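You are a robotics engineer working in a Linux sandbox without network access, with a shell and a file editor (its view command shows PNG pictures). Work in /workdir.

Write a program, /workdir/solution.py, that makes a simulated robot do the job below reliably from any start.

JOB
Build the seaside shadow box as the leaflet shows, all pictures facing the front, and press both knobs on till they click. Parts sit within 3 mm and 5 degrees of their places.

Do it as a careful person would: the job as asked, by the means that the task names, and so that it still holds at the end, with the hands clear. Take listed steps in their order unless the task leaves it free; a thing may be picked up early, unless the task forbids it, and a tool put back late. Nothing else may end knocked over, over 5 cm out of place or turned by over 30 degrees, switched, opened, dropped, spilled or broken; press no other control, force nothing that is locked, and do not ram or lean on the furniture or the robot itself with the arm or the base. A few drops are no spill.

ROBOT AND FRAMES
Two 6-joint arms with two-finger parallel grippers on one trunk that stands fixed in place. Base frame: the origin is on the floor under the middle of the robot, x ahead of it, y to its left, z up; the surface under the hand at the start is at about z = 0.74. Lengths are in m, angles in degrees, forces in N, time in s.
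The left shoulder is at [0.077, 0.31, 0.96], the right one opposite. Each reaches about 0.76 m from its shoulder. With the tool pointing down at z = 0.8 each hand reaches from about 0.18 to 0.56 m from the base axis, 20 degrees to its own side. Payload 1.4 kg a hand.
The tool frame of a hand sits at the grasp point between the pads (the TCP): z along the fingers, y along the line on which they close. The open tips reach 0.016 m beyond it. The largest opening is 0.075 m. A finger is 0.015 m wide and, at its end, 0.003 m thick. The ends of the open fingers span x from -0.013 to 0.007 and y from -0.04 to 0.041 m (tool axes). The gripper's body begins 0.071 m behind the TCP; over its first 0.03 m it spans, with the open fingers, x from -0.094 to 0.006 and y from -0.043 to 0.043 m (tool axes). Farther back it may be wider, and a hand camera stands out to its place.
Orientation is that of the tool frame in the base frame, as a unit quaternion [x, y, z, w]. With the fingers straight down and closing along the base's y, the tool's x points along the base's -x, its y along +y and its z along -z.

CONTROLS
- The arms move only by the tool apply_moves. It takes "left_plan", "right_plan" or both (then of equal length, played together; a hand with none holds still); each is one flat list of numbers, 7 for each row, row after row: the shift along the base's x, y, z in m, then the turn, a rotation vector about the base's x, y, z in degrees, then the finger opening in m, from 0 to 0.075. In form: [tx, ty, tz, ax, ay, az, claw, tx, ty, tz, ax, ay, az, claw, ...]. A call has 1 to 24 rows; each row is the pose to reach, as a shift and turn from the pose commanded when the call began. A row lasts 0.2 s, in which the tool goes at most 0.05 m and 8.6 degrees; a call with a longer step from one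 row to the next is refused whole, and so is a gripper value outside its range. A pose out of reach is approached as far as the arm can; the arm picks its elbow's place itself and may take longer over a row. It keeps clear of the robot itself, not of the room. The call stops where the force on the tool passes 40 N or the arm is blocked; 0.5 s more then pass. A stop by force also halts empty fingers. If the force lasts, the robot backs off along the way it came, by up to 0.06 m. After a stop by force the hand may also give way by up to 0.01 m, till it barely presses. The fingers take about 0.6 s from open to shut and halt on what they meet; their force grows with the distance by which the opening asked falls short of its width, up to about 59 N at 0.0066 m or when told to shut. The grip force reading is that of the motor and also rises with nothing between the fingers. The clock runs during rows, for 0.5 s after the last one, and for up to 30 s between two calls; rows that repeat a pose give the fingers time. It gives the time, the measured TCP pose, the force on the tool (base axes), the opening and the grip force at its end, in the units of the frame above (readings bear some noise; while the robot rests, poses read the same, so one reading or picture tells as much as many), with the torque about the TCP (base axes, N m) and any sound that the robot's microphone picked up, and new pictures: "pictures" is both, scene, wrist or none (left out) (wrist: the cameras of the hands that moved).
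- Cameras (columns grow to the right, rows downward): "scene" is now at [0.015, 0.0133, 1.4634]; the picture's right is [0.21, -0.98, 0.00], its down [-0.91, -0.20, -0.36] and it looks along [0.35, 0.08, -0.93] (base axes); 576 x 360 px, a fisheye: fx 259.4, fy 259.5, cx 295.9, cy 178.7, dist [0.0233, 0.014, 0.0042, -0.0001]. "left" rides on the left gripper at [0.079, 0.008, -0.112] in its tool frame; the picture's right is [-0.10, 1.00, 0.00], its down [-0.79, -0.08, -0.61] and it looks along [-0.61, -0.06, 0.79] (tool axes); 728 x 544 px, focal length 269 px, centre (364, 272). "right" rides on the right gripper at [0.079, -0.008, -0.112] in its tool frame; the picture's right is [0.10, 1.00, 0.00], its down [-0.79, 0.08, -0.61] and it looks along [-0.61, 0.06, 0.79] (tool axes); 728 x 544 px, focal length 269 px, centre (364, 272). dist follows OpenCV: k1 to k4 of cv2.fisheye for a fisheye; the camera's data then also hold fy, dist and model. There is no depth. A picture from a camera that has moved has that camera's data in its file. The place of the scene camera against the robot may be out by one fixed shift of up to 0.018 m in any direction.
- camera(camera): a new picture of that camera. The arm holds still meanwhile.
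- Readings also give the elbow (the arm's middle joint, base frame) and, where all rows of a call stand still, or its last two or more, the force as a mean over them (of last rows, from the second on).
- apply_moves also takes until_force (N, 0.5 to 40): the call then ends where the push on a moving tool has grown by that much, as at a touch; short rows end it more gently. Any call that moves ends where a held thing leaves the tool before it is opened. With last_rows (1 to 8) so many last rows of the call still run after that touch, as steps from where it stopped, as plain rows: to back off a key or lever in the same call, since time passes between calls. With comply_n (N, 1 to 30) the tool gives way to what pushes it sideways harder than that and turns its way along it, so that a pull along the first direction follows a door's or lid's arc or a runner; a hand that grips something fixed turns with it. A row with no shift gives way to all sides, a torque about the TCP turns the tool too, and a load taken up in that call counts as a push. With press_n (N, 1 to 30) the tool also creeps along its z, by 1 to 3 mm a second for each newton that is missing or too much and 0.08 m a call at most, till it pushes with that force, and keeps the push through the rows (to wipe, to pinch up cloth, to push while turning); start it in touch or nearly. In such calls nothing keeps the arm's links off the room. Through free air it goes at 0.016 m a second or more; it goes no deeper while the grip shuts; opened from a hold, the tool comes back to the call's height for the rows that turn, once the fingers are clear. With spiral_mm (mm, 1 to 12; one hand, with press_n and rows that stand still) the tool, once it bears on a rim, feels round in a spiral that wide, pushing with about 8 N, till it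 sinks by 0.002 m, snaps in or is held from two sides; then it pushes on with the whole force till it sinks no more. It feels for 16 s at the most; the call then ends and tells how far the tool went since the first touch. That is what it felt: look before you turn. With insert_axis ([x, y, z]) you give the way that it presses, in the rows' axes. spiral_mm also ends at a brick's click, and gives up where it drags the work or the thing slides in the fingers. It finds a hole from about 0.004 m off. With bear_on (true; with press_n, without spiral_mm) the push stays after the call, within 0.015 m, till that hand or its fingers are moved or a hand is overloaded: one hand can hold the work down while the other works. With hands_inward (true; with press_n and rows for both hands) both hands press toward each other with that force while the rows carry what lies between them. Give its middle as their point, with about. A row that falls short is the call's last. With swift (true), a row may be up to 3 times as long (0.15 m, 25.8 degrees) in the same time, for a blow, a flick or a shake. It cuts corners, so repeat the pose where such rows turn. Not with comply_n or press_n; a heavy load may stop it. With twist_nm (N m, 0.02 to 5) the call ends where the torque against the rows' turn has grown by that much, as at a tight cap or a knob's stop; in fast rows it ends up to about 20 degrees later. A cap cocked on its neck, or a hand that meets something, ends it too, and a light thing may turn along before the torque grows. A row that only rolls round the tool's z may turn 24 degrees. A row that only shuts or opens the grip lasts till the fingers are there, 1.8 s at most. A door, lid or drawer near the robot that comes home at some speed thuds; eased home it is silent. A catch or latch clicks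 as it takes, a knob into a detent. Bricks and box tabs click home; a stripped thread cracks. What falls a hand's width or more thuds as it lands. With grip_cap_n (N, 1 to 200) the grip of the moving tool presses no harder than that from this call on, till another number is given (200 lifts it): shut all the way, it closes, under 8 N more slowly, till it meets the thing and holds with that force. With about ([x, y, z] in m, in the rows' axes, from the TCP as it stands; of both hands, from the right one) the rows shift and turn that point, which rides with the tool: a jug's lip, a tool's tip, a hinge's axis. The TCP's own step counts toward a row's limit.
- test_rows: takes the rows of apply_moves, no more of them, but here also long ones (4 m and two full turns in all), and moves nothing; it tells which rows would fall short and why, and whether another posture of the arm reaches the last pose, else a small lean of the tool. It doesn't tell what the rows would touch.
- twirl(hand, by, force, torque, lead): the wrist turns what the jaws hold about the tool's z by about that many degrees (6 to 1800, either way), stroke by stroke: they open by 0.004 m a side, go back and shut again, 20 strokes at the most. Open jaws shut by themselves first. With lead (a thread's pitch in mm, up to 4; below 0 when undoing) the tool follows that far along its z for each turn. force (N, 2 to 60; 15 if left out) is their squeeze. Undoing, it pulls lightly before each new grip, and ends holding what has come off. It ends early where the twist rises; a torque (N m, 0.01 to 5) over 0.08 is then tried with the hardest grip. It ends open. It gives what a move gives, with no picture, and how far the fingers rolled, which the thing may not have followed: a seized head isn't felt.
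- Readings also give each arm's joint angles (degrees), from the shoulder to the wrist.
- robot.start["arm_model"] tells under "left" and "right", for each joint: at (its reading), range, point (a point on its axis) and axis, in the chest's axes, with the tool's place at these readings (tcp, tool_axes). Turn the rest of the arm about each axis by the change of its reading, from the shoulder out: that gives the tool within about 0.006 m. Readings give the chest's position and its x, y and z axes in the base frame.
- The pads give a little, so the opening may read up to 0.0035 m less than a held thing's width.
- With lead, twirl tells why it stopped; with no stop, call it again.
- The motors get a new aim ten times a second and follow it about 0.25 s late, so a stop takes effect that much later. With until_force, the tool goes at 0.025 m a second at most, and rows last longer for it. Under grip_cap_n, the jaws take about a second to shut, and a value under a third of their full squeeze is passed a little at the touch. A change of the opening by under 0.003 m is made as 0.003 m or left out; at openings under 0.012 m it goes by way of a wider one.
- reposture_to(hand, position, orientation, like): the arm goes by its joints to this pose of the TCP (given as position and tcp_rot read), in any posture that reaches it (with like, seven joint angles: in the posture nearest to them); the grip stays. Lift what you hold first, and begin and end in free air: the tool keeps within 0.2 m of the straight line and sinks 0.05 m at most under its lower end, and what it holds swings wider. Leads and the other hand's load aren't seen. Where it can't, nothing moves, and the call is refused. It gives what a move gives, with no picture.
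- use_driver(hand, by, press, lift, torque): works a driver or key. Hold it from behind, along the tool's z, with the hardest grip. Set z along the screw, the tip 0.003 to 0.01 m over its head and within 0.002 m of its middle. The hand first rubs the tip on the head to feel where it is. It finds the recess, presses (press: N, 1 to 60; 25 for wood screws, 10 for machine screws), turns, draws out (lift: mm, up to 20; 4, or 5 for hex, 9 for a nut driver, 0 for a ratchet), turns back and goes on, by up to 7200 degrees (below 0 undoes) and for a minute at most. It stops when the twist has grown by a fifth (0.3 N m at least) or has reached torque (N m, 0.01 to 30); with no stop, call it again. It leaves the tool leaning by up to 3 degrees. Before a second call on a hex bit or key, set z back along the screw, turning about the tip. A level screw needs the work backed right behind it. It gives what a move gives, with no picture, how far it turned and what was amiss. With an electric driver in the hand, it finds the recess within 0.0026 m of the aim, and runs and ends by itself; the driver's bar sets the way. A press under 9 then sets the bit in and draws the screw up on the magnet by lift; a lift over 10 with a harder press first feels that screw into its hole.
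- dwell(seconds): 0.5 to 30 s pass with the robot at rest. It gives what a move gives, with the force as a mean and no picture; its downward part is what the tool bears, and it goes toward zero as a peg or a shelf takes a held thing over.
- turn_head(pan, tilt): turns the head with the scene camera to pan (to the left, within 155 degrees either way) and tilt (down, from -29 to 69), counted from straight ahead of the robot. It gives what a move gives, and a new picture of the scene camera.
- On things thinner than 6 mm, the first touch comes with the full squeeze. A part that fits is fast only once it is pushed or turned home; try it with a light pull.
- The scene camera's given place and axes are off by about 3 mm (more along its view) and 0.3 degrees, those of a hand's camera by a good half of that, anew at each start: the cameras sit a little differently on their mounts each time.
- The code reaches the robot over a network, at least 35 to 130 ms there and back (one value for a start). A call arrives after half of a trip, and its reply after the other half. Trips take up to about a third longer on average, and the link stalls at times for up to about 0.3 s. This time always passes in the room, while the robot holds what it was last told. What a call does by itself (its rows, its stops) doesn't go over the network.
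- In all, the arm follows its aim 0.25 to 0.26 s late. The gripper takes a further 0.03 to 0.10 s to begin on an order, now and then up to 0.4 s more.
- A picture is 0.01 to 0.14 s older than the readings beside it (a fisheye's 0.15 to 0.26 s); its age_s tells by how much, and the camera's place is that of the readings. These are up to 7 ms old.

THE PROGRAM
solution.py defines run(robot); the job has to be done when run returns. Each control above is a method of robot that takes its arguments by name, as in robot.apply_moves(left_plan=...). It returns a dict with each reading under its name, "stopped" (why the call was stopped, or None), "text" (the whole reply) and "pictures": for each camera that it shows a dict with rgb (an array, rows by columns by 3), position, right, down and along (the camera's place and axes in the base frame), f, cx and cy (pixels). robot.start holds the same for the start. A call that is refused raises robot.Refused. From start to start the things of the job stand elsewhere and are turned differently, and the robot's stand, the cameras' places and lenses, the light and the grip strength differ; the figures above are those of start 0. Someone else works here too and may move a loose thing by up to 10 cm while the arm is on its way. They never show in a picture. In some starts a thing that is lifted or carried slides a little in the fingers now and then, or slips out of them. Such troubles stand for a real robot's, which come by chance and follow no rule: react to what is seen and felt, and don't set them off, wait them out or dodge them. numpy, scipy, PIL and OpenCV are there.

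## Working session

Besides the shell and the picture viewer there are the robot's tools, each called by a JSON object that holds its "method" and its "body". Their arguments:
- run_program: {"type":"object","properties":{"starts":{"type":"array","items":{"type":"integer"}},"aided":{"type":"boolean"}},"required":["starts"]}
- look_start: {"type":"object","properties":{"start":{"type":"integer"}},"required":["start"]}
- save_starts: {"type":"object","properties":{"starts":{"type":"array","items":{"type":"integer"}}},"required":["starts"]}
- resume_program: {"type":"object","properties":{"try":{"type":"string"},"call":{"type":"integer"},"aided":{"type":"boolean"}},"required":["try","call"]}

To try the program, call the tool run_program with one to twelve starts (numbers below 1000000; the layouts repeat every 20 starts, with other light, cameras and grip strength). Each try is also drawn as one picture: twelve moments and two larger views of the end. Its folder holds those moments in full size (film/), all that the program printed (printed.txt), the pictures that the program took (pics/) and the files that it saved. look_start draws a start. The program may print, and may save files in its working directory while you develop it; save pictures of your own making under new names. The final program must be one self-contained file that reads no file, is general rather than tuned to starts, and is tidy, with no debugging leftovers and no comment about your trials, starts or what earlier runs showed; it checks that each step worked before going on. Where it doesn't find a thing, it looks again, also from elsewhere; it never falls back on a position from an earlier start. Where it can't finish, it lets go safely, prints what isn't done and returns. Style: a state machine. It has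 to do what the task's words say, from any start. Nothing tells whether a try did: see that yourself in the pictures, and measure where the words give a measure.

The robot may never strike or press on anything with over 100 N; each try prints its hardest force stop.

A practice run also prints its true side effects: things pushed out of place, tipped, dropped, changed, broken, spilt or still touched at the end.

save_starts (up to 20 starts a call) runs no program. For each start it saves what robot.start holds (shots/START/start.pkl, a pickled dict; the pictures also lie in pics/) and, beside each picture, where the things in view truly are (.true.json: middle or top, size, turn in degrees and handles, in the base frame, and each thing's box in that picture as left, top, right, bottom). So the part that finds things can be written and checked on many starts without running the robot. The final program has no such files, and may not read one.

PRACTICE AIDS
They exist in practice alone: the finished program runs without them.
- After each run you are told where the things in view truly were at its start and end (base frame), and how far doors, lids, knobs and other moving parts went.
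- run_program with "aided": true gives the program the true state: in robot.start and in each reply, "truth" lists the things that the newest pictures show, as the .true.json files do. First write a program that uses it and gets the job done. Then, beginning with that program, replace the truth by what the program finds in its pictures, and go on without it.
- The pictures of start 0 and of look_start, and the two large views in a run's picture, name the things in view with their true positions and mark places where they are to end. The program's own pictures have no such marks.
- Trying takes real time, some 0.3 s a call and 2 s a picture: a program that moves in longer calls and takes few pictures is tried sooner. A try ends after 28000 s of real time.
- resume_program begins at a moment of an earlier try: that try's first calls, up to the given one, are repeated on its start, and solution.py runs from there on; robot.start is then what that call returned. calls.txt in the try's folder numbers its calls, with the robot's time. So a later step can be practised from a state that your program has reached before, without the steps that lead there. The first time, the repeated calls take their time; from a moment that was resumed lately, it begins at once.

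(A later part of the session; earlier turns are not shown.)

```bash
cd /workdir && cat src/60_arm.py src/65_kit.py
```

```text
# ---------------------------------------------------------------------------
# Moving an arm
# ---------------------------------------------------------------------------
class Trouble(Exception):
    """A step did not work out."""


class Obstacles:
    """The bounding boxes of some (mesh, pose) items."""
    FAR = 0.04

    def __init__(self, items):
        solids = [(inverse(T @ middle), half) for mesh, T in items for middle, half in mesh.solids]
        self.frames = np.array([frame for frame, _ in solids]).reshape(-1, 4, 4)
        self.halves = np.array([half for _, half in solids]).reshape(-1, 3)

    def distances(self, points, chosen=slice(None)):
        frames = self.frames[chosen]
        beyond = np.abs(points @ frames[:, :3, :3].transpose(0, 2, 1) + frames[:, None, :3, 3]) - self.halves[chosen, None]
        return np.linalg.norm(np.maximum(beyond, 0), axis=2) + np.minimum(beyond.max(2), 0)

    def clearance(self, T, probes):
        """The least gap, up to FAR, between the boxes and balls (x, y, z, radius) given in the frame T."""
        points = apply(T, probes[:, :3])
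        low, high = points.min(0), points.max(0)
        frames = self.frames
        middles = -(frames[:, None, :3, 3] @ frames[:, :3, :3])[:, 0]
        extents = (self.halves[:, None] @ np.abs(frames[:, :3, :3]))[:, 0] + self.FAR + probes[:, 3].max()
        near = ((middles + extents > low) & (middles - extents < high)).all(1)
        return min((self.distances(points, near) - probes[:, 3]).min(initial=self.FAR), self.FAR)


class Arm:
    """One arm. All poses that it is given are true ones, as the belief has them."""
    OFFSETS = np.radians([0.5, 0.6, 0.6, 3, 2.5, 3.5])
    SLACK = sigmas(1.2, 0.35)
    FRICTION = np.array([0.13, 0.5, 0.2, 0.15, 0.24, 0.18])
    SCATTER, LEAST_STEP = np.radians([0.1, 0.14, 0.18, 0.16, 0.12, 0.13]), 0.06
    STIFFNESS = np.radians([80, 80, 80, 11, 10, 10])

    def __init__(self, robot, belief, side):
        self.robot, self.belief, self.side, self.chain = robot, belief, side, Chain(robot.start, side)
        self.outward = 1 if side == "left" else -1
        self.berth = shift(0.186, 0.48 * self.outward, 0.99) @ turn("z", 55 * self.outward) @ DOWN
        self.shoulder = belief.add(Thing("shoulder", None, None, np.eye(4)), sigmas(25, 0.05))
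        self.joints = belief.add(Joints(self.chain, self.shoulder), self.OFFSETS)
        self.tool = belief.add(Thing("hand", None, self.joints, np.eye(4)), self.SLACK)
        # Whatever the joints' offsets, the position reads about right on the table ahead of the shoulder.
        self.joints.read(shift(0.38, 0.31 * self.outward, 0.8) @ DOWN)
        belief.tell(belief.slopes(self.joints)[:3], np.zeros(3), np.full(3, 2.5 * MM))
        self.clicks = 0
        self.note(robot.start)
        self.mount = inverse(self.joints.reading) @ camera_pose(robot.start["pictures"][side])
        self.lens = hand_picture(robot.start["pictures"][side]).lens
        self.camera = belief.add(Thing("camera", None, self.tool, self.mount), sigmas(1.5, 0.2))
        self.command, self.opening = self.joints.reading, self.width
        self.friction, self.sag = self.FRICTION, np.zeros(6)

    def pose(self):
        return self.tool.pose()

    def items(self):
        return hand_items(self.pose(), self.width)

    def fingers(self):
        return Mesh().add(FINGER, shift(y=self.width / 2)).add(FINGER, MIRROR @ shift(y=self.width / 2))

    def links(self):
        """The forearm and the wrist, as rough bars."""
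        bars, places = [], apply(self.shoulder.local, self.joints.places)
        for a, b in zip(places[1:5], places[2:6]):
            length = np.linalg.norm(b - a)
            axis = np.cross((0, 0, 1), b - a)
            lean = rotation(axis / (np.linalg.norm(axis) + 1e-9) * np.arccos((b - a)[2] / length))
            bars.append((Mesh().block((-42, 42), (-42, 42), (-30, length / MM + 30), CHARCOAL), pose(a, lean)))
        return bars

    def balls(self, angles):
        """Balls (x, y, z, radius) that outline the arm from the elbow on, at these joint readings."""
        places = apply(self.shoulder.local, self.chain.forward(angles + self.joints.offsets)[1])
        spine, hand = np.vstack([np.linspace(places[2], places[3], 7), places[4:]]), hand_probes(self.opening)[::3]
        return np.vstack([np.c_[spine, np.full(len(spine), 0.05)], np.c_[apply(self.place(angles), hand[:, :3]), hand[:, 3]]])

    def holds(self, thickness):
        return self.opening == 0 and thickness - 3.6 * MM < self.width < thickness + 1.5 * MM

    def note(self, reply):
        """Takes in the readings of a reply. What was known of the arm's give fades as it moves."""
        side = self.side
        reading = pose(reply[side + "_position"], Rotation.from_quat(reply[side + "_tcp_rot"]).as_matrix())
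        distance, angle = gap(reading, self.joints.reading)
        travel = distance / 0.25 + angle / 60
        share = np.exp(-travel)
        self.tool.local = nudge(share * step_of(self.tool.local))
        self.belief.fade(self.tool, share, self.SLACK)
        self.belief.loosen(self.joints, self.OFFSETS * 0.03 * np.sqrt(travel))
        self.joints.read(reading)
        self.width = reply[side + "_width"]
        self.clicks += any(sound in reply["text"] for sound in ("snap", "click"))

    def solve(self, poses):
        """Joint readings at which the tool truly has these poses, and the degrees to spare."""
        return self.chain.solve(inverse(self.shoulder.local) @ poses @ inverse(self.tool.local), self.joints.offsets)

    def place(self, angles):
        """The tool's true pose at these joint readings."""
        return self.shoulder.local @ self.chain.forward(angles + self.joints.offsets)[0] @ self.tool.local

    def send(self, commands, opening=None, rest=1, pace=0.03, **options):
        """Plays commanded poses, with rows put between them as needed, and holds the last one for some rows."""
        self.opening = self.opening if opening is None else opening
        rows = []
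        for a, b in zip([self.command, *commands], commands):
            count = max(1, int(np.ceil(max(np.divide(gap(a, b), (pace, 6))))))
            rows += [blend(a, b, (k + 1) / count) for k in range(count)]
        rows += [rows[-1] if rows else self.command] * rest
        for first in range(0, len(rows), 22):
            chunk, origin = rows[first:first + 22], self.command
            plan = [[*(T[:3, 3] - origin[:3, 3]), *np.degrees(rotation_vector(T[:3, :3] @ origin[:3, :3].T)), self.opening]
                    for T in chunk]
            reply = self.robot.apply_moves(**{self.side + "_plan": np.ravel(plan).tolist()}, **options)
            self.note(reply)
            self.command = chunk[-1]
            if reply["stopped"] or "out of reach" in reply["text"]:
                self.command = self.joints.reading
                raise Trouble(f"the {self.side} arm was stopped: {reply['stopped'] or 'out of reach'}")

    def drive(self, path, free=True, **options):
        """Goes through joint readings, commanding each joint ahead by as much as its friction holds it back.

        A joint that is to stay is commanded to the middle of its friction band. In free air, the
        error that remains tells how wide the bands are and where they lie.
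        """
        reached, ways, commands = self.joints.angles, np.zeros(6), []
        for angles in path:
            moving = np.abs(angles - reached) > self.LEAST_STEP
            ways = np.where(moving, np.sign(angles - reached), ways)
            reached = np.where(moving, angles, reached)
            aim = np.clip(reached + self.sag + ways * self.friction, *(self.chain.limits + (0.5, -0.5)).T)
            commands.append(self.chain.forward(aim)[0])
        self.send(commands, **options)
        if free:
            short = np.clip(reached - self.joints.angles, -0.4, 0.4) * np.abs(ways)
            self.sag = np.clip(self.sag + 0.3 * short, -0.8, 0.8)
            self.friction = np.clip(self.friction + 0.1 * short * ways, 0.5 * self.FRICTION, 2 * self.FRICTION)

    def glide(self, poses, pace=0.01, **options):
        """Goes straight from pose to pose."""
        path = []
        for a, b in zip([self.pose(), *poses], poses):
            count = max(1, int(np.ceil(max(np.divide(gap(a, b), (pace, 4))))))
            path += [blend(a, b, (k + 1) / count) for k in range(count)]
        self.drive(self.solve(path)[0], **options)

    def rise(self, height, **options):
        self.glide([shift(z=height) @ self.pose()], **options)

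    def error(self, goal, point):
        """The step that would bring a point of the tool to the goal, and that point's step for a radian of each joint.

        Both are given in level axes: along the fingers' faces, across them, and up.
        """
        here, along = self.pose(), np.cross(goal[:3, 1], (0, 0, 1))
        along /= np.linalg.norm(along)
        axes = np.array([along, np.cross((0, 0, 1), along), (0, 0, 1)])
        step = np.r_[axes @ (apply(goal, point) - apply(here, point)), axes @ rotation_vector(goal[:3, :3] @ here[:3, :3].T)]
        return step, adjoint(inverse(pose(apply(here, point), axes.T)) @ self.joints.pose()) @ self.joints.slopes

    def step_to(self, goal, point, tolerance, **options):
        """One small move toward the goal. As each joint that moves adds some scatter, only the useful ones do."""
        step, slopes = self.error(goal, point)
        step, slopes, best = step / tolerance, slopes / tolerance[:, None], (np.inf, None)
        for used in list(itertools.product((0, 1), repeat=6))[1:]:
            change = np.linalg.lstsq(slopes * used, step, rcond=None)[0]
            change *= np.degrees(np.abs(change)) > self.LEAST_STEP
            scatter = (slopes * self.SCATTER * (change != 0)) ** 2
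            cost = ((step - slopes @ change) ** 2).sum() + 0.5 * scatter.sum() + 1e3 * (not change.any())
            best = min(best, (cost, np.degrees(change)), key=lambda option: option[0])
        self.drive([self.joints.angles + best[1]], **options)

    def settle(self, goal, point, tolerance, tries=8):
        """Corrects the arm until a point of the tool is within a tolerance of where it would be at the goal."""
        for _ in range(tries):
            if (np.abs(self.error(goal, point)[0]) < tolerance).all():
                return
            self.step_to(goal, point, tolerance)

    def push(self, goal, point, newtons, sway=0.0):
        """Presses a point of the tool straight down, by deflecting the soft joints from where they would be at a goal.

        With sway, a level force meanwhile winds outward to that many newtons, which works a caught part loose.
        """
        turns = np.linspace(0, 2, 15)[:15 * (sway > 0)]
        winding = sway * (0.4 + 0.3 * turns) * np.exp(2j * np.pi * turns)
        angles, commands = self.solve(goal)[0], []
        for level in (0, 0, *winding, 0):
            force = self.pose()[:3, :3].T @ (level.real, level.imag, -newtons)
            lead = self.joints.slopes.T @ np.r_[force, np.cross(point, force)] / self.STIFFNESS
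            commands.append(self.chain.forward(angles + self.sag + lead + np.clip(lead, -self.friction, self.friction))[0])
        self.send(commands, rest=2, pace=0.015 if sway else 0.008)

    def relax(self):
        """Stops pushing: the joints are commanded to where they are."""
        self.drive([self.joints.angles], free=False, pace=0.008)

    def jaws(self, opening, **options):
        self.send([], opening, rest=4, **options)

    def route(self, goal, obstacles, probes, room=0.022):
        """Joint readings along a clear way to the goal, or None. The way may rise and draw in at either end."""
        def corners(end):
            inward = (self.chain.points[0] - end[:3, 3]) * (1, 1, 0)
            inward /= np.linalg.norm(inward)
            needed, found = min(obstacles.clearance(end, probes) - 1.5 * MM, room), []
            for lift, pull in itertools.product((0, 0.03, 0.06, 0.1, 0.15), (0, 0.04, 0.09)):
                shares = np.linspace(0, 1, 2 + int((lift + pull) / 0.015))
                path = self.solve([shift(*inward * pull * share ** 2 + (0, 0, lift * share)) @ end for share in shares])[0]
                path = np.clip(path, *(self.chain.limits + (1, -1)).T)
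                gaps = [obstacles.clearance(self.place(angles), probes) for angles in path]
                if min(gaps) >= needed:
                    found.append((lift + 1.3 * pull + 10 * max(room - gaps[-1], 0), list(path), gaps[-1] - 1.5 * MM))
            return found

        def crossing(a, b, gaps):
            ends = self.place(a), self.place(b)
            distance, angle = gap(*ends)
            path = np.linspace(a, b, 2 + int(max(distance / 0.02, angle / 5, np.abs(b - a).max() / 5)))
            for T in map(self.place, path):
                if obstacles.clearance(T, probes) < min(room, *(near + 0.1 * gap(T, end)[0] for near, end in zip(gaps, ends))):
                    return None
            return list(path)

        pairs = itertools.product(corners(self.pose()), corners(goal))
        for (_, first, near), (_, last, far) in sorted(pairs, key=lambda pair: pair[0][0] + pair[1][0]):
            middle = crossing(first[-1], last[-1], (near, far))
            if middle:
                return first[1:] + middle + last[::-1]
        return None


# ---------------------------------------------------------------------------
# The things of the job, and the ways to hold them
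# ---------------------------------------------------------------------------
PINCH = np.array([1.4 * MM, 0, FINGER_TIP])


def at(x, y, z=0.0, yaw=0.0):
    """A level pose, given in mm and degrees."""
    return shift(x * MM, y * MM, z * MM) @ turn("z", yaw)


def grips_at(place, offsets=(0,), leans=(0,), yaws=(0, 180)):
    """Tool poses that pinch across a place's y with the fingertips, each with how awkward it is."""
    return [(place @ at(offset, 0, 0, yaw) @ turn("y", lean) @ DOWN @ shift(*-PINCH), 0.09 * abs(lean) + 0.1 * abs(offset))
            for offset in offsets for lean in leans for yaw in yaws]


class Part(Thing):
    """A thing to be built in.

    seat is its pose in the box, and turns are the yaws under which it looks the same. entry is how far
    above the seat it meets its socket, grooves or pins, and depth how deep it stands in its holder.
    """

    def __init__(self, name, mesh, side, grips, thickness, seat, entry, depth=0.0, turns=(0,)):
        super().__init__(name, mesh, None, np.eye(4))
        self.side, self.seat, self.turns = side, seat, [turn("z", yaw) for yaw in turns]
        self.thickness, self.entry, self.depth = thickness * MM, entry * MM, depth * MM
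        self.height, self.sole = mesh.packed().corners[:, 2].max(), mesh.corners[mesh.corners[:, 2] < 0.1 * MM]
        self.skin = np.pad(mesh.skin(), ((0, 0), (0, 1)))
        self.tolerance = sigmas((0.6, 0.5, 2.0), (1.0, 0.7, min(np.degrees(MM / np.ptp(self.skin[:, 0])), 2)))
        body, own = hand_probes(0), Obstacles([(mesh, np.eye(4))])
        self.grips = [(grip, cost) for grip, cost in grips if own.clearance(grip, body[body[:, 3] > 0]) > 0.012]
        self.upright, self.board, self.holder = depth > 0, None, None


IN_SLOT = sigmas((0.25, 0.2, 0.15), (1.0, 0.15, 0.3))
LOOSE = sigmas((10, 10, 6), (5, 5, 8))


class Kit:
    """Everything on the table. The parts are listed in the leaflet's order."""

    def __init__(self, belief):
        self.belief, self.parts = belief, []
        self.box, self.leaflet = self.add("box", box_mesh()), self.add("leaflet", leaflet_mesh())
        leans = (0, 15, -15, 30, -30, 45, -45)
        slots = [(holder, length, 9.5) for _, length, holder, _, _, _ in CUTOUTS.values()]
        slots += [(holder, 100, HOLDER_DEPTH) for holder in SIDE_HOLDERS]
        long_slots = [(holder, 152, HOLDER_DEPTH) for holder in (SKY_HOLDER, PANE_HOLDER)]
        self.boards = {"left": self.add("cutout board", board_mesh(slots)),
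                       "right": self.add("panel board", board_mesh(long_slots, RAILS))}

        for name, (mesh, _, holder, socket, height, reach) in CUTOUTS.items():
            grips = grips_at(at(0, 0, height), np.unique((-reach, 0, reach)), leans[:5])
            self.stand(Part(name, mesh, "left", grips, 4, at(*socket, FLOOR_TOP), SOCKET_DEPTH, 9.5), holder)
        grooves, grips = POST_TOP - FLOOR_TOP, grips_at(at(0, 0, 66), (0, 15, -15), leans, (0,))
        for name, x, holder in zip(("left side panel", "right side panel"), (-82.4, 82.4), SIDE_HOLDERS):
            seat = at(x, 0, FLOOR_TOP, 90)
            self.stand(Part(name, side_mesh(), "left", grips, 4, seat, grooves, HOLDER_DEPTH, (0, 180)), holder)
        grips = grips_at(at(0, 0, 67), (0, 15, -15), leans)
        for name, mesh, y, holder in (("sky", sky_mesh(), 56.4, SKY_HOLDER), ("pane", pane_mesh(), -56.4, PANE_HOLDER)):
            self.stand(Part(name, mesh, "right", grips, 4, at(0, y, FLOOR_TOP), grooves, HOLDER_DEPTH), holder)
        self.lid = Part("top frame", lid_mesh(), "right", grips_at(at(0, 0, 11), (0, 12, -12), leans[:5], (0,)), 14,
                        at(0, 0, POST_TOP), PIN_TOP - POST_TOP, turns=(0, 180))
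        lid_top = POST_TOP + LID_THICKNESS
        self.knobs = [Part(name, knob_mesh(), "right", grips_at(at(0, 0, 3.5), (0,), leans[:3], (0,)), 18,
                           at(*pin, lid_top), PIN_TOP - lid_top, turns=range(0, 360, 30))
                      for name, pin in zip(("front knob", "back knob"), PINS)]
        self.parts += [belief.add(part, LOOSE) for part in (self.lid, *self.knobs)]
        for part in (self.lid, *self.knobs):
            part.board = self.boards["right"]
        self.unknown = [*self.boards.values(), self.box, self.leaflet, self.lid, *self.knobs]

        posts = [at(80 * x, 54 * y, POST_TOP - 16, yaw) for x, y in rectangle(-1, 1, -1, 1) for yaw in (0, 90)]
        self.handles = {self.box: [(post, 16 * MM) for post in posts],
                        self.boards["left"]: [(at(*holder, BOARD_TOP + 3), 10.7 * MM) for holder, _, _ in slots],
                        self.boards["right"]: [(at(x, y, BOARD_TOP + 3, 90), 8 * MM) for x in RAILS for y in (-35, -85)]}

    def add(self, name, mesh):
        return self.belief.add(Thing(name, mesh, None, np.eye(4)), LOOSE)

    def stand(self, part, holder):
        part.board, part.holder = self.boards[part.side], at(*holder, BOARD_TOP)
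        part.parent, part.local = part.board, part.holder
        self.parts.append(self.belief.add(part, IN_SLOT))

    def with_riders(self, thing):
        return [thing] + [part for part in self.parts if part is not thing and part.rides_on(thing)]

    def things(self):
        """The things whose places are known."""
        return [thing for thing in (self.box, *self.boards.values(), self.leaflet, *self.parts)
                if not any(thing.rides_on(other) for other in self.unknown)]

    def level(self, place):
        """The height of the surface, board or table, at a place."""
        for board in self.boards.values():
            if self.lies_on(board, place):
                return TABLE_Z + BOARD_TOP * MM
        return TABLE_Z

    def lies_on(self, board, place):
        known = board in self.boards.values() and board not in self.unknown
        return known and np.abs(apply(inverse(board.pose()), place)[:2]).max() < 0.14

    def nearest(self, place):
        """The box or board that is nearest to a place."""
        return min((self.box, *self.boards.values()),
                   key=lambda thing: (not self.lies_on(thing, place), np.linalg.norm(thing.pose()[:3, 3] - place)))

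    def loose(self):
        """The parts that lie about by themselves."""
        return [part for part in self.parts if part.parent is None and part not in self.unknown]

    def seek(self, view, thing, middle, distance):
        """Searches a picture for a thing within a distance of a place. Tells whether it was found."""
        things, upright = self.with_riders(thing), turn("z", -90)
        others = [other for other in self.things() if other not in things]
        if thing in self.knobs:
            spots = [spot for spot in view.red_spots(TABLE_Z + 0.018, 0.018)
                     if np.hypot(*(spot - middle)[:2]) < distance and not self.crowded(spot, others)]
            guesses, reach, sigma = [shift(*spot[:2], self.level(spot)) for spot in spots], 0.005, flat(4, 0.1)
        else:
            if thing is self.lid:
                yaws, z, sigma = range(0, 180, 12), TABLE_Z + 0.012, LOOSE
            else:
                yaws, z, sigma = range(0, 360, 12) if thing is self.box else range(-15, 16, 5), TABLE_Z, flat(10, 8)
                if thing is self.box and thing not in self.unknown:
                    yaws = heading(thing.pose()) + 90 + np.arange(-48, 49, 8)
            spots = np.arange(-int(distance / 0.18), int(distance / 0.18) + 1) * 0.2
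            guesses = [shift(middle[0], middle[1] + y, z) @ turn("z", yaw) @ upright for yaw in yaws for y in spots]
            reach = min(distance, 0.17)
        found = view.search(things, guesses, reach, sigma, others).seen
        if found and thing in self.unknown:
            self.unknown.remove(thing)
        return found

    def seek_unknown(self, view):
        """Searches a picture for the things whose places are unknown: the boards first, the rest from where they lie."""
        left, right = self.boards.values()
        for board, y in ((left, 0.25), (right, -0.33)):
            if board in self.unknown:
                self.seek(view, board, np.array([0.41, y, TABLE_Z]), 0.2)
        if left not in self.unknown and right not in self.unknown:
            middle, tray = (left.pose()[:3, 3] + right.pose()[:3, 3]) / 2, right.pose()[:3, 3]
            places = {self.box: (middle, 0.2), self.leaflet: (middle + (0.2, 0, 0), 0.17), self.lid: (tray, 0.2)}
            for thing, (place, distance) in {**places, **dict.fromkeys(self.knobs, (tray, 0.3))}.items():
                if thing in self.unknown:
                    self.seek(view, thing, place, distance)

    def crowded(self, spot, others):
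        """Whether a red patch there belongs to another knob or to a cutout."""
        return any(np.hypot(*(spot - thing.pose()[:3, 3])[:2]) < (0.012 if thing in self.knobs else 0.05)
                   for thing in others if thing in self.knobs or thing.name in CUTOUTS)
```

```bash
cd /workdir && cat src/70_plan.py src/72_fitting.py
```

```text
# ---------------------------------------------------------------------------
# Planning: grips, where the box should stand, and how to drag it there
# ---------------------------------------------------------------------------
ROBOT_AND_TABLE = (Mesh().block((100, 1200), (-900, 900), (640, TABLE_Z / MM), TABLE_COLOUR)
                   .block((-100, 155), (-490, 490), (700, 865), CHARCOAL).block((-60, 50), (-50, 50), (860, 1500), CHARCOAL)
                   .block((0, 120), (240, 360), (860, 1020), CHARCOAL).block((0, 120), (-360, -240), (860, 1020), CHARCOAL))
NEIGHBOURS = Mesh().block((190, 500), (-140, 200), (0, 110), WHITE)
PICK_GAP, RELEASE_GAP, BRUSH = 18 * MM, 8.5 * MM, 3 * MM


def strain(clearance, spare, least=2.0):
    """The cost of a pose with so much clearance and so many degrees to spare; infinite if they are too few."""
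    feasible = (np.asarray(clearance) > 1.5 * MM) & (spare > least)
    return np.where(feasible, 0.012 / np.maximum(clearance, MM) + 20 / np.maximum(spare, 1), np.inf)


def level_poses(x, y, yaw):
    """Poses on the table for arrays of places and headings."""
    x, y, yaw = np.broadcast_arrays(x, y, yaw)
    poses = np.zeros(x.shape + (4, 4))
    poses[..., :3, :3] = spins(np.array([0, 0, 1.0]), np.radians(yaw))
    poses[..., 3] = np.stack([x, y, np.full(x.shape, TABLE_Z), np.ones(x.shape)], -1)
    return poses


def levelled(T):
    return level_poses(T[0, 3], T[1, 3], heading(T))


def with_load(part, held):
    """Probes of the hand and of a part that it holds at a pose."""
    return np.vstack([hand_probes(part.thickness), np.c_[apply(held, part.skin[:, :3]), part.skin[:, 3]]])


def way_in(part, tool, obstacles, held):
    """The clearance on the way down to a tool pose that seats a part, and the height at which that way starts."""
    probes, hand = with_load(part, held), hand_probes(part.thickness + RELEASE_GAP)
    height = part.entry + 0.014
    while height < 0.14 and obstacles.clearance(shift(z=height) @ tool, probes) < 0.014:
        height += 0.007
    return min(obstacles.clearance(shift(z=z) @ tool, hand) for z in np.arange(0, height, 0.02)), height


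def apart(first, second):
    """The least gap between two sets of balls."""
    return (np.linalg.norm(first[:, None, :3] - second[:, :3], axis=2) - first[:, 3:] - second[:, 3]).min()


def camera_ring():
    """Poses all round the origin from which a hand's camera sees it clear of the fingers, and how awkward each is."""
    inward = pose(matrix=np.array([[0, 0, -1], [-1, 0, 0], [0, 1, 0.0]]))
    places = [turn("z", azimuth) @ turn("y", -elevation) @ shift(x=distance) @ inward for azimuth in range(0, 360, 15)
              for elevation in (25, 35, 45, 55, 65, 77) for distance in (0.22, 0.27, 0.32, 0.39)]
    aims = list(itertools.product((0, 30, -30, 60, -60), (0, 27, -27)))
    turned = [turn("z", roll) @ turn("y", pan) @ turn("x", -13 if pan else -19) for roll, pan in aims]
    return (np.array(places)[:, None] @ turned).reshape(-1, 4, 4), np.tile(np.abs(aims) @ (1 / 150, 1 / 60), len(places))


RING, RING_COSTS = camera_ring()


class Floor:
    """How far each place on the table is from the things that stand on it."""
    CELL, CORNER = 0.004, np.array([0.0, -0.9])

    def __init__(self, items, front):
        free = np.ones((450, 250), np.uint8)
        for mesh, T in items:
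            corners = (apply(T, mesh.packed().corners)[:, :2] - self.CORNER) / self.CELL
            cv2.fillConvexPoly(free, cv2.convexHull(np.rint(corners).astype(np.int32)), 0)
        free[:, :int(front / self.CELL)] = 0
        inside = cv2.distanceTransform(1 - free, cv2.DIST_L2, 5)
        self.field = (cv2.distanceTransform(free, cv2.DIST_L2, 5) - inside) * self.CELL

    def clearance(self, thing, poses):
        """The gap round the thing's footprint at each pose."""
        low, high = thing.mesh.packed().corners.min(0), thing.mesh.corners.max(0)
        ring = np.array(rectangle(low[0], high[0], low[1], high[1]))
        outline = np.vstack([np.linspace(a, b, 10, endpoint=False) for a, b in zip(ring, np.roll(ring, 1, 0))])
        points = outline @ np.swapaxes(poses[..., :2, :2], -1, -2) + poses[..., None, :2, 3]
        cells = np.clip(np.rint((points - self.CORNER) / self.CELL).astype(int), 0, (249, 449))
        return self.field[cells[..., 1], cells[..., 0]].min(-1)


class Planner:
    """Chooses poses that are within reach and clear of the room."""

    def __init__(self, kit, arms):
        self.kit, self.arms, self.seatings, self.homes = kit, arms, {}, {}

    def obstacles(self, arm=None, without=()):
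        """What a hand has to keep clear of; with an arm given, the other arm too."""
        items = [thing.item() for thing in self.kit.things() if thing not in without] + [(ROBOT_AND_TABLE, np.eye(4))]
        if self.homes:
            items.append((NEIGHBOURS, self.homes[self.kit.boards["right"]]))
        for other in self.arms.values():
            if arm is not None and other is not arm:
                items += other.items() + other.links()
        return Obstacles(items)

    def floor(self, mover):
        riders = self.kit.with_riders(mover)
        front = np.mean([apply(home, (0, -0.14, 0))[0] for home in self.homes.values()]) - 0.02
        return Floor([thing.item() for thing in self.kit.things() if thing not in riders], front * (mover is self.kit.box))

    def pick_options(self, part, move=np.eye(4), least=2.0):
        """For each grip, the cost of taking the part (moved, if a move is given), the grip to use, and the lift."""
        arm, obstacles, options = self.arms[part.side], self.obstacles(without=[part]), []
        if part.parent is arm.tool:
            return [(0.0, inverse(part.local), 0.0)]
        hand, usable = hand_probes(part.thickness + PICK_GAP), {option[0] for option in self.seating(part)}
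        for number, (grip, awkward) in enumerate(part.grips):
            lift = max(part.height - apply(grip, PINCH)[2], part.depth) + 0.016
            best = np.inf, grip, lift
            for turned in part.turns * (number in usable):
                tools = [shift(z=z) @ part.pose() @ turned @ grip for z in (0, lift / 2, lift)]
                spare = arm.solve(move @ tools)[1].min()
                if spare > least:
                    cost = awkward + strain(min(obstacles.clearance(tool, hand) for tool in tools), spare)
                    best = min(best, (cost, turned @ grip, lift), key=lambda option: option[0])
            options.append(best)
        return options

    def seating(self, part):
        """For each grip and turn of the part: its number, the tool's poses in the box (down and up), and the clearance.

        A part in the hand has just the one grip, which may brush what is round it.
        """
        held = part.parent is self.arms[part.side].tool
        if held or part not in self.seatings:
            earlier = self.kit.parts[:self.kit.parts.index(part)]
            obstacles = Obstacles([(self.kit.box.mesh, np.eye(4))] + [(other.mesh, other.seat) for other in earlier])
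            grips, options = [inverse(part.local)] if held else [grip for grip, _ in part.grips], []
            for (number, grip), turned in itertools.product(enumerate(grips), part.turns):
                tool = part.seat @ turned @ grip
                clearance, height = way_in(part, tool, obstacles, inverse(grip))
                if clearance + BRUSH * held > 1.5 * MM:
                    options.append((number, np.array([tool, shift(z=height) @ tool]), clearance + BRUSH * held))
            if held:
                return options
            self.seatings[part] = options
        return self.seatings[part]

    def build_costs(self, part, picks, boxes, least):
        """The cost of building the part in, for each grip (rows) and each pose of the box (columns)."""
        costs = np.full((len(picks), len(boxes)), np.inf)
        options = sorted(self.seating(part), key=lambda option: picks[option[0]] + 0.012 / option[2])
        for number, tools, clearance in options[:24]:
            if np.isfinite(picks[number]):
                spare = self.arms[part.side].solve(boxes[:, None] @ tools)[1].min(1)
                costs[number] = np.minimum(costs[number], picks[number] + strain(clearance, spare, least))
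        return costs

    def seat_option(self, part, held, brush=0.0):
        """The cost, the seat in the box and the height to start from, for a part held at a pose in the hand."""
        arm, obstacles, best = self.arms[part.side], self.obstacles(without=[part]), (np.inf, part.seat, 0)
        for turned in part.turns:
            tool = self.kit.box.pose() @ part.seat @ turned @ inverse(held)
            if arm.solve(tool)[1] > 1:
                clearance, height = way_in(part, tool, obstacles, held)
                cost = strain(clearance + brush, arm.solve([tool, shift(z=height) @ tool])[1].min(), 1)
                best = min(best, (cost, part.seat @ turned, height), key=lambda option: option[0])
        return best

    def grip_for(self, part, options):
        """The best (grip, lift) with which the part can be both taken and built in as things stand, or None."""
        costs = self.build_costs(part, [option[0] for option in options], self.kit.box.pose()[None], 3)[:, 0]
        for number in np.argsort(costs)[:6]:
            _, grip, lift = options[number]
            if np.isfinite(costs[number]) and np.isfinite(self.seat_option(part, inverse(grip))[0]):
                return grip, lift
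        return None

    def box_goal(self, parts, first_picks):
        """A pose of the box at which as many as can be of the next parts go in with ease, or None."""
        box, here = self.kit.box, self.kit.box.pose()
        grid = np.meshgrid(np.arange(0.24, 0.58, 0.02), np.arange(-0.3, 0.31, 0.02), np.arange(-180, 180, 15))
        boxes = level_poses(*(values.ravel() for values in grid))
        room = self.floor(box).clearance(box, boxes)
        behind = Floor([self.kit.leaflet.item()], 0).clearance(box, boxes)
        yaws = np.abs(wrap(grid[2].ravel() - heading(here)))
        total = 0.06 / np.clip(room, MM, 0.05) + yaws / 60 + 8 * np.linalg.norm(boxes[:, :3, 3] - here[:3, 3], axis=1)
        alive, served = np.flatnonzero((room > 0.016) & (behind > 0.035)), 0
        for part in parts:
            picks = first_picks if not served else [option[0] for option in self.pick_options(part)]
            if np.isinf(min(picks)):
                picks = [3 * awkward for _, awkward in part.grips]
            for least in (6,) if served else (6, 4.5, 3.5):
                costs = self.build_costs(part, picks, boxes[alive], least).min(0)
                if np.isfinite(costs).any():
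                    break
            else:
                break
            total[alive] += 0.4 * costs
            alive, served = alive[np.isfinite(costs)], served + 1
        return boxes[alive[total[alive].argmin()]] if served else None

    def board_goal(self, board, parts):
        """The nearest pose of a board at which the next part on it, and if can be the rest, are in easy reach; or None."""
        parts = [part for part in parts if part is parts[0] or part.parent is board]
        room = 0.1 + apply(inverse(self.homes[board]), board.pose()[:3, 3])[1]
        if self.kit.lies_on(board, parts[0].pose()[:3, 3]):
            for wanted, pull in itertools.product((parts, parts[:1]), np.arange(0.02, room, 0.01)):
                goal = board.pose() @ shift(y=-pull)
                move = goal @ inverse(board.pose())
                if all(np.isfinite(min(option[0] for option in self.pick_options(part, move, 7))) for part in wanted):
                    return goal
        return None

    def track(self, thing, goal):
        """Level poses along which the thing slides to a goal with room around it."""
        start, floor = thing.pose(), self.floor(thing)
        a, b, arc = start[:2, 3], goal[:2, 3], wrap(heading(goal) - heading(start))
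        offsets = np.stack(np.meshgrid(*[np.arange(-0.12, 0.121, 0.02)] * 2), -1).reshape(-1, 2)
        vias, shares, best = (a + b) / 2 + offsets, np.linspace(0, 3, 37), (np.inf, None)
        ends = floor.clearance(thing, np.array([start, goal]))
        needed = np.minimum(0.025, np.minimum(ends[0] + 0.015 * shares, ends[1] + 0.015 * shares[::-1]) - 0.004)
        pull = np.interp(shares, range(4), (0, 1, 1, 0))[:, None]
        places = np.where(shares[:, None] < 1.5, a, b) * (1 - pull) + vias[:, None] * pull
        for first, second in ((0.5, 0.5), (0.25, 0.75), (0, 1), (0, 0.5), (0.5, 1), (0, 0), (1, 1)):
            yaws = heading(start) + arc * np.interp(shares, range(4), (0, first, second, 1))
            poses = level_poses(places[..., 0], places[..., 1], yaws)
            costs = (np.linalg.norm(vias - a, axis=1) + np.linalg.norm(vias - b, axis=1) + 0.1 * np.hypot(*offsets.T)
                     + 20 * np.maximum(needed - floor.clearance(thing, poses), 0).max(1))
            best = min(best, (costs.min(), poses[costs.argmin()]), key=lambda option: option[0])
        return best[1]

    def haul(self, thing, track):
        """How to drag a thing along as much of a track as can be: arm, grip, thickness, and number of poses."""
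        free = [arm for arm in self.arms.values() if arm.opening > 0]
        riders = self.kit.with_riders(thing)
        holds = [(place, thickness, None, 0) for place, thickness in self.kit.handles[thing]]
        holds += [(part.local @ at(x, 0, 70), part.thickness, part, 4) for part in riders[1:]
                  if part.depth == HOLDER_DEPTH * MM for x in (0, 22, -22)]
        if self.kit.lid in riders and thing is self.kit.box:
            holds.append((self.kit.lid.local @ at(0, 0, 15), self.kit.lid.thickness, self.kit.lid, 8))
        room, best = self.obstacles(without=riders), (np.inf, None)
        for place, thickness, rider, extra in holds:
            own, hand = Obstacles([other.item() for other in riders if other is not rider]), hand_probes(thickness + PICK_GAP)
            for (grip, awkward), arm in itertools.product(grips_at(place, leans=(0, 20, -20)), free):
                angles, spare = arm.solve(track @ grip)
                spare = np.minimum.accumulate(np.minimum(spare, arm.solve(shift(z=0.035) @ track @ grip)[1]))
                smooth = np.cumprod(np.abs(np.diff(angles, axis=0, prepend=angles[:1])).max(1) < 60) > 0
                count = int(((spare > 3) & smooth).sum())
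                if count > 3 and 2 * (len(track) - count) < best[0]:
                    clearance = min([own.clearance(shift(z=z) @ thing.pose() @ grip, hand) for z in (0, 0.02)]
                                    + [room.clearance(T @ grip, hand) - 0.004 for T in track[:count:4]])
                    cost = 2 * (len(track) - count) + extra + awkward + strain(clearance, spare[count - 1])
                    best = min(best, (cost, (arm, grip, thickness, count)), key=lambda option: option[0])
        return best[1]

    def viewpoints(self, arm, point, costs, company):
        """Tool poses, the best first, from which a hand's camera sees a point and its arm keeps off some balls.

        costs tells how much each place of the camera's ring is disliked.
        """
        tools = shift(*point) @ RING @ inverse(arm.camera.local)
        angles, spare = arm.solve(tools)
        costs = np.where(spare > 6, costs + RING_COSTS + 4 / np.maximum(spare, 6), np.inf)
        obstacles, hand, used = self.obstacles(), hand_probes(arm.opening), set()
        for k in np.argsort(costs)[:np.isfinite(costs).sum()]:
            place = tuple(RING[k, :3, 3].round(3))
            if place not in used and obstacles.clearance(tools[k], hand) > 0.035:
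                if apart(arm.balls(angles[k]), company) > 0.06:
                    used.add(place)
                    yield tools[k]

    def overlooks(self, arm, thing):
        """Tool poses from which a hand's camera looks down on a thing."""
        distances = np.linalg.norm(RING[:, :3, 3], axis=1)
        costs = np.abs(distances - 0.32) / 0.05 + np.abs(RING[:, 2, 3] / distances - 0.9) / 0.12
        other = next(other for other in self.arms.values() if other is not arm)
        return self.viewpoints(arm, thing.pose()[:3, 3] + (0, 0, 0.03), costs, other.balls(other.joints.angles))

    def lookouts(self, arm, holder, part, seated):
        """Tool poses, the best first, from which a free hand's camera sees the face of a plate in the other hand.

        It is to be seen where it is, and also with the holder's tool at the pose that seats it.
        """
        tools = holder.pose(), seated
        company = np.vstack([holder.balls(angles) for angles in holder.solve(tools)[0]])
        scenery = [thing.item() for thing in self.kit.things() if thing is not part] + holder.links()
        point = np.mean([apply(tool @ part.local, (0, 0, part.height / 2)) for tool in tools], 0)
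        places = RING[:, :3, 3]
        facing = -places @ part.pose()[:3, 1] / (places ** 2).sum(1)
        costs = -2 * np.maximum(facing, -0.8 * facing) - 4 * np.minimum(arm.outward * places[:, 1], 0.05)

        def merit(tool):
            camera, areas = tool @ arm.camera.local, []
            for held in tools:
                items = [(part.mesh, held @ part.local), *hand_items(held, holder.width), *hand_items(tool, arm.width)]
                areas.append((render(items + scenery, camera, arm.lens.scaled(0.4), 1)[1] == 0).sum())
            return (areas[0] + 0.5 * areas[1]) * (1 if (camera[:3, 3] - point) @ part.pose()[:3, 1] < 0 else 0.7)

        found = [(merit(tool), tool) for tool in itertools.islice(self.viewpoints(arm, point, costs, company), 8)]
        if apart(arm.balls(arm.joints.angles), company) > 0.05:
            found.append((1.4 * merit(arm.pose()), arm.pose()))
        return [tool for merit, tool in sorted(found, key=lambda pair: -pair[0]) if merit > 0]


# ---------------------------------------------------------------------------
# Lowering a held part into a slot or onto pins
# ---------------------------------------------------------------------------
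class Fitting:
    """A held part's way down to a seat on a base. It meets the base at the height entry and starts at hover."""
    # Presses, each as newtons down and newtons of sway, for a part that is caught at the mouth or farther in.
    AT_MOUTH = ((2, 0.6), (2, 1.3), (3, 2.0), (4, 2.4))
    INSIDE = (None, (3, 0.0), (5, 1.0), (8, 1.5), (11, 1.5))
    MOUTH, GIVE = 4.5 * MM, 0.25 * MM

    def __init__(self, arm, part, base, seat, entry, hover):
        self.arm, self.part, self.base, self.seat, self.entry, self.hover = arm, part, base, seat, entry, hover

    def aim(self, height, offset=(0, 0)):
        """The tool's pose that holds the part that high above the seat, and so many mm beside it."""
        return shift(z=height) @ self.base.pose() @ self.seat @ at(*offset) @ inverse(self.part.local)

    def foot(self):
        return self.part.local[:3, 3]

    def errors(self):
        """How far each corner of the part's sole is from its place."""
        return apply(inverse(self.base.pose() @ self.seat) @ self.part.pose(), self.part.sole) - self.part.sole

    def height(self):
        return self.errors()[:, 2].mean()

    def astray(self):
        return np.abs(self.errors()[:, :2]).max()

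    def engaged(self):
        return self.errors()[:, 2].max() < self.entry - self.MOUTH and self.astray() < 3.5 * MM

    def seated(self):
        return self.height() < 2 * MM and self.astray() < 3.5 * MM

    def approach(self):
        """Brings the part to just above the mouth, from below or from above."""
        arm, near = self.arm, self.entry + 6 * MM
        if self.height() < near:
            arm.rise(near - self.errors()[:, 2].min(), pace=0.005)
        else:
            arm.settle(self.aim(self.hover), self.foot(), sigmas((2, 2, 6), 1.5), 3)
            arm.glide([self.aim(near)], pace=0.006)

    def enter(self, offset):
        """Lines the part up finely and sets it into the mouth."""
        self.arm.settle(self.aim(self.entry + 4 * MM, offset), self.foot(), self.part.tolerance, 6)
        self.arm.step_to(self.aim(self.entry - 3 * MM, offset), self.foot(), self.part.tolerance, free=False)

    def lower(self, offset):
        """Lowers the part step by step. Where it catches it is pressed, gently at first, and worked about."""
        lowest, stalls = self.height(), 0
        while lowest > 0.5 * MM and self.astray() < 5 * MM:
            inside = lowest < self.entry - self.MOUTH
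            presses = self.INSIDE[:2 if lowest < 2.5 * MM else None] if inside else self.AT_MOUTH
            if stalls >= len(presses):
                break
            if presses[stalls]:
                self.arm.push(self.aim(lowest, (0, 0) if inside else offset), self.foot(), *presses[stalls])
                reached = self.height() + self.GIVE * presses[stalls][0]
            else:
                goal = self.aim(lowest - (0.015 if lowest > 0.018 else 0.006))
                self.arm.step_to(goal, self.foot(), self.part.tolerance * (1, 1, 0.4, 1, 1, 1), free=False)
                reached = self.height()
            lowest, stalls = (reached, 0) if reached < lowest - 1.5 * MM else (lowest, stalls + 1)
        self.arm.relax()
```

```bash
cd /workdir && cat src/75_crew.py
```

```text
# ---------------------------------------------------------------------------
# Both arms together: looking at things, getting to them, taking hold of them
# ---------------------------------------------------------------------------
class Crew:
    def __init__(self, robot):
        self.robot, self.belief = robot, Belief()
        self.arms = {side: Arm(robot, self.belief, side) for side in ("left", "right")}
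        self.head = self.belief.add(Thing("head camera", None, None, np.eye(4)), sigmas(10, 0.3))
        self.kit = Kit(self.belief)
        self.plan = Planner(self.kit, self.arms)

    def other(self, arm):
        return next(other for other in self.arms.values() if other is not arm)

    def load(self, arm):
        return next((part for part in self.kit.parts if part.parent is arm.tool), None)

    def screens(self):
        return [item for arm in self.arms.values() for item in arm.items() + arm.links()]

    def snap(self, arm):
        """A new view from a hand's camera."""
        shot = self.robot.camera(camera=arm.side)["pictures"][arm.side]
        arm.joints.read(camera_pose(shot) @ inverse(arm.mount))
        return View(self.belief, hand_picture(shot), arm.camera, self.screens)

    def overview(self, pan, tilt):
        """A new view from the scene camera."""
        picture, place = overhead_picture(self.robot.turn_head(pan=pan, tilt=tilt)["pictures"]["scene"])
        self.belief.put(self.head, None, place, sigmas(10, 0.3))
        return View(self.belief, picture, self.head)

    def study(self, view, anchor, without=None):
        """Fits the belief to the things that stand on the table, the anchor first. Gives each one's Match."""
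        things = self.kit.things()
        aside = [thing for thing in things if thing in (without, self.kit.leaflet, *map(self.load, self.arms.values()))]
        return view.study([anchor] + [thing for thing in things if thing not in (anchor, *aside)], aside)

    def locate(self, view, anchor, without=None):
        """Studies a hand camera's view and tells whether the anchor is in it.

        If things match poorly, the hand may be farther off than was thought, or the anchor may have been moved.
        """
        before = self.belief.state()
        best = 0, before
        for attempt in range(3):
            self.belief.restore(before)
            if attempt == 1:
                self.belief.loosen(view.camera.parent, sigmas(5, 1.5))
            if attempt == 2 and not self.kit.seek(view, anchor, anchor.pose()[:3, 3], 0.12):
                break
            matches = self.study(view, anchor, without)
            merit = matches[anchor].seen * (matches[anchor].share + overall(matches) - 0.1 * attempt)
            best = max(best, (merit, self.belief.state()), key=lambda option: option[0])
            if matches[anchor].clear and overall(matches) >= 0.5:
                break
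        self.belief.restore(best[1])
        return best[0] > 0

    def spot(self, view, part):
        """Fits one part to a view, and gives its Match. A part that lies loose is searched for if it has been moved."""
        others = [thing for thing in self.kit.things() if thing is not part]
        if part.parent is None:
            self.belief.loosen(part, flat(1.5, 0.1 if part in self.kit.knobs else 1))
            match = view.study([part], others, axis=np.array([0, 0, 1.0]))[part]
            if not match.clear and self.kit.seek(view, part, part.pose()[:3, 3], 0.12):
                match = view.study([part], others)[part]
            return match
        edge_on = part.upright and part.parent is view.camera.parent
        axis = (part.parent if part.parent is self.arms[part.side].tool else part).pose()[:3, 1]
        return view.study([part], others, 0 if edge_on else None, axis)[part]

    def sight(self, arm, thing):
        """Looks at a thing, or at what it stands in, and makes sure that it is there."""
        view, base = self.snap(arm), thing.parent or thing
        if base in self.kit.parts:
            self.locate(view, self.kit.nearest(base.pose()[:3, 3]), base)
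            found = self.spot(view, base).seen
        else:
            found = self.locate(view, base)
        if not found:
            raise Trouble(f"the {thing.name} is not in sight")
        return view

    def find_fingers(self, arm, view):
        """Fits the camera's place on the hand to the outline of the open fingers."""
        arm.tool.mesh = arm.fingers()
        close_up = View(self.belief, view.picture, arm.camera, lambda: arm.items()[2:])
        return close_up.study([arm.tool], self.kit.things(), doubt=3)[arm.tool].seen

    def reach(self, arm, goal, opening=None):
        """Takes a hand to a pose if there is a way that is clear of the room and of the other arm. Tells whether."""
        part, other = self.load(arm), self.other(arm)
        if np.less(gap(arm.pose(), goal), (0.001, 0.3)).all() and opening in (None, arm.opening):
            return True
        probes = with_load(part, part.local) if part else hand_probes(max(arm.opening, opening or 0))
        path, company = arm.route(goal, self.plan.obstacles(arm, [part]), probes), other.balls(other.joints.angles)
        room = min(0.04, apart(arm.balls(arm.joints.angles), company) - 0.005)
        if path is None or any(apart(arm.balls(angles), company) < room for angles in path):
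            return False
        arm.drive(path, opening=opening, rest=2)
        return True

    def visit(self, arm, goals):
        """Takes a hand to the first of some poses that it can reach. Tells whether there was one."""
        return any(self.reach(arm, goal) for goal in itertools.islice(goals, 6))

    def parked(self, arm):
        return gap(arm.pose(), arm.berth)[0] < 0.04

    def park(self, *arms):
        """Draws arms back beside their shoulders, where they are out of the way."""
        for arm in arms * 2:
            if not self.parked(arm):
                self.reach(arm, arm.berth)
        if not all(map(self.parked, arms)):
            raise Trouble("there is no clear way back for the hands")

    def travel(self, arm, goal, opening=None):
        """Takes a hand to a pose; the other arm is parked if it is in the way."""
        if not self.reach(arm, goal, opening):
            self.park(self.other(arm))
            if not self.reach(arm, goal, opening):
                raise Trouble(f"there is no clear way for the {arm.side} hand")

    def creep(self, arm, step, enough):
        """Moves a hand straight up or down, as far as it reaches, till the clearance round it is enough."""
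        part, height = self.load(arm), 0
        probes = with_load(part, part.local) if part else hand_probes(arm.opening)
        obstacles = self.plan.obstacles(arm, [part])
        while abs(height) < 0.3 and not enough(obstacles.clearance(shift(z=height) @ arm.pose(), probes)):
            if arm.solve(shift(z=height + step) @ arm.pose())[1] < 1:
                break
            height += step
        if height:
            arm.rise(height, pace=0.005)

    def back_off(self, arm):
        if not self.parked(arm):
            self.creep(arm, 0.01, lambda clearance: clearance > 0.02)

    def let_go(self, arm):
        if arm.opening == 0:
            arm.jaws(min(arm.width + 0.012, 0.075))
        if self.load(arm):
            self.belief.attach(self.load(arm), None)

    def take_hold(self, arm, thing, grip, lift, thickness):
        """Closes the hand on a thing at a grip in its frame. Gives False if the thing has moved away meanwhile."""
        aimed = thing.pose() @ grip
        self.travel(arm, shift(z=lift) @ aimed, thickness + PICK_GAP)
        self.sight(arm, thing)
        if np.greater(gap(thing.pose() @ grip, aimed), (0.012, 8)).any():
            return False
        arm.settle(shift(z=lift) @ thing.pose() @ grip, PINCH, sigmas((3, 2, 6), 1.5), 3)
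        aimed = thing.pose() @ grip
        arm.glide([shift(z=0.002) @ aimed], pace=0.006)
        self.sight(arm, thing)
        if np.greater(gap(thing.pose() @ grip, aimed), (0.006, 6)).any():
            arm.rise(lift)
            return False
        arm.settle(thing.pose() @ grip, PINCH, sigmas((1.5, 0.7, 1.5), (1.0, 1.5, 0.7)), 6)
        arm.jaws(0.0)
        if not arm.holds(thickness):
            raise Trouble(f"the fingers closed to {arm.width / MM:.1f} mm on the {thing.name}")
        return True

    def loosen_in_hand(self, part, mm, degrees):
        """The held part may have slid in the fingers by so much, along and about the tool's axes."""
        self.belief.loosen(part, sigmas(mm, degrees), inverse(part.local) @ shift(*PINCH))

    def post_watcher(self, fitting):
        """Brings the free hand's camera to where it sees the face of the held plate. Tells whether it does."""
        watcher = self.other(fitting.arm)
        posts = iter(self.plan.lookouts(watcher, fitting.arm, fitting.part, fitting.aim(0)))
        for _ in range(3):
            if self.visit(watcher, posts):
                view = self.snap(watcher)
                if self.locate(view, fitting.base) and self.spot(view, fitting.part).seen:
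                    return True
        return False

    def check(self, fitting, eyes):
        """Looks at a part and its base with the cameras of some arms. Gives the part's Match in each picture."""
        matches = []
        for arm in eyes:
            view = self.snap(arm)
            if self.locate(view, fitting.base, fitting.part):
                matches.append(self.spot(view, fitting.part))
        if not matches:
            raise Trouble(f"the {fitting.base.name} is not in sight")
        return matches
```

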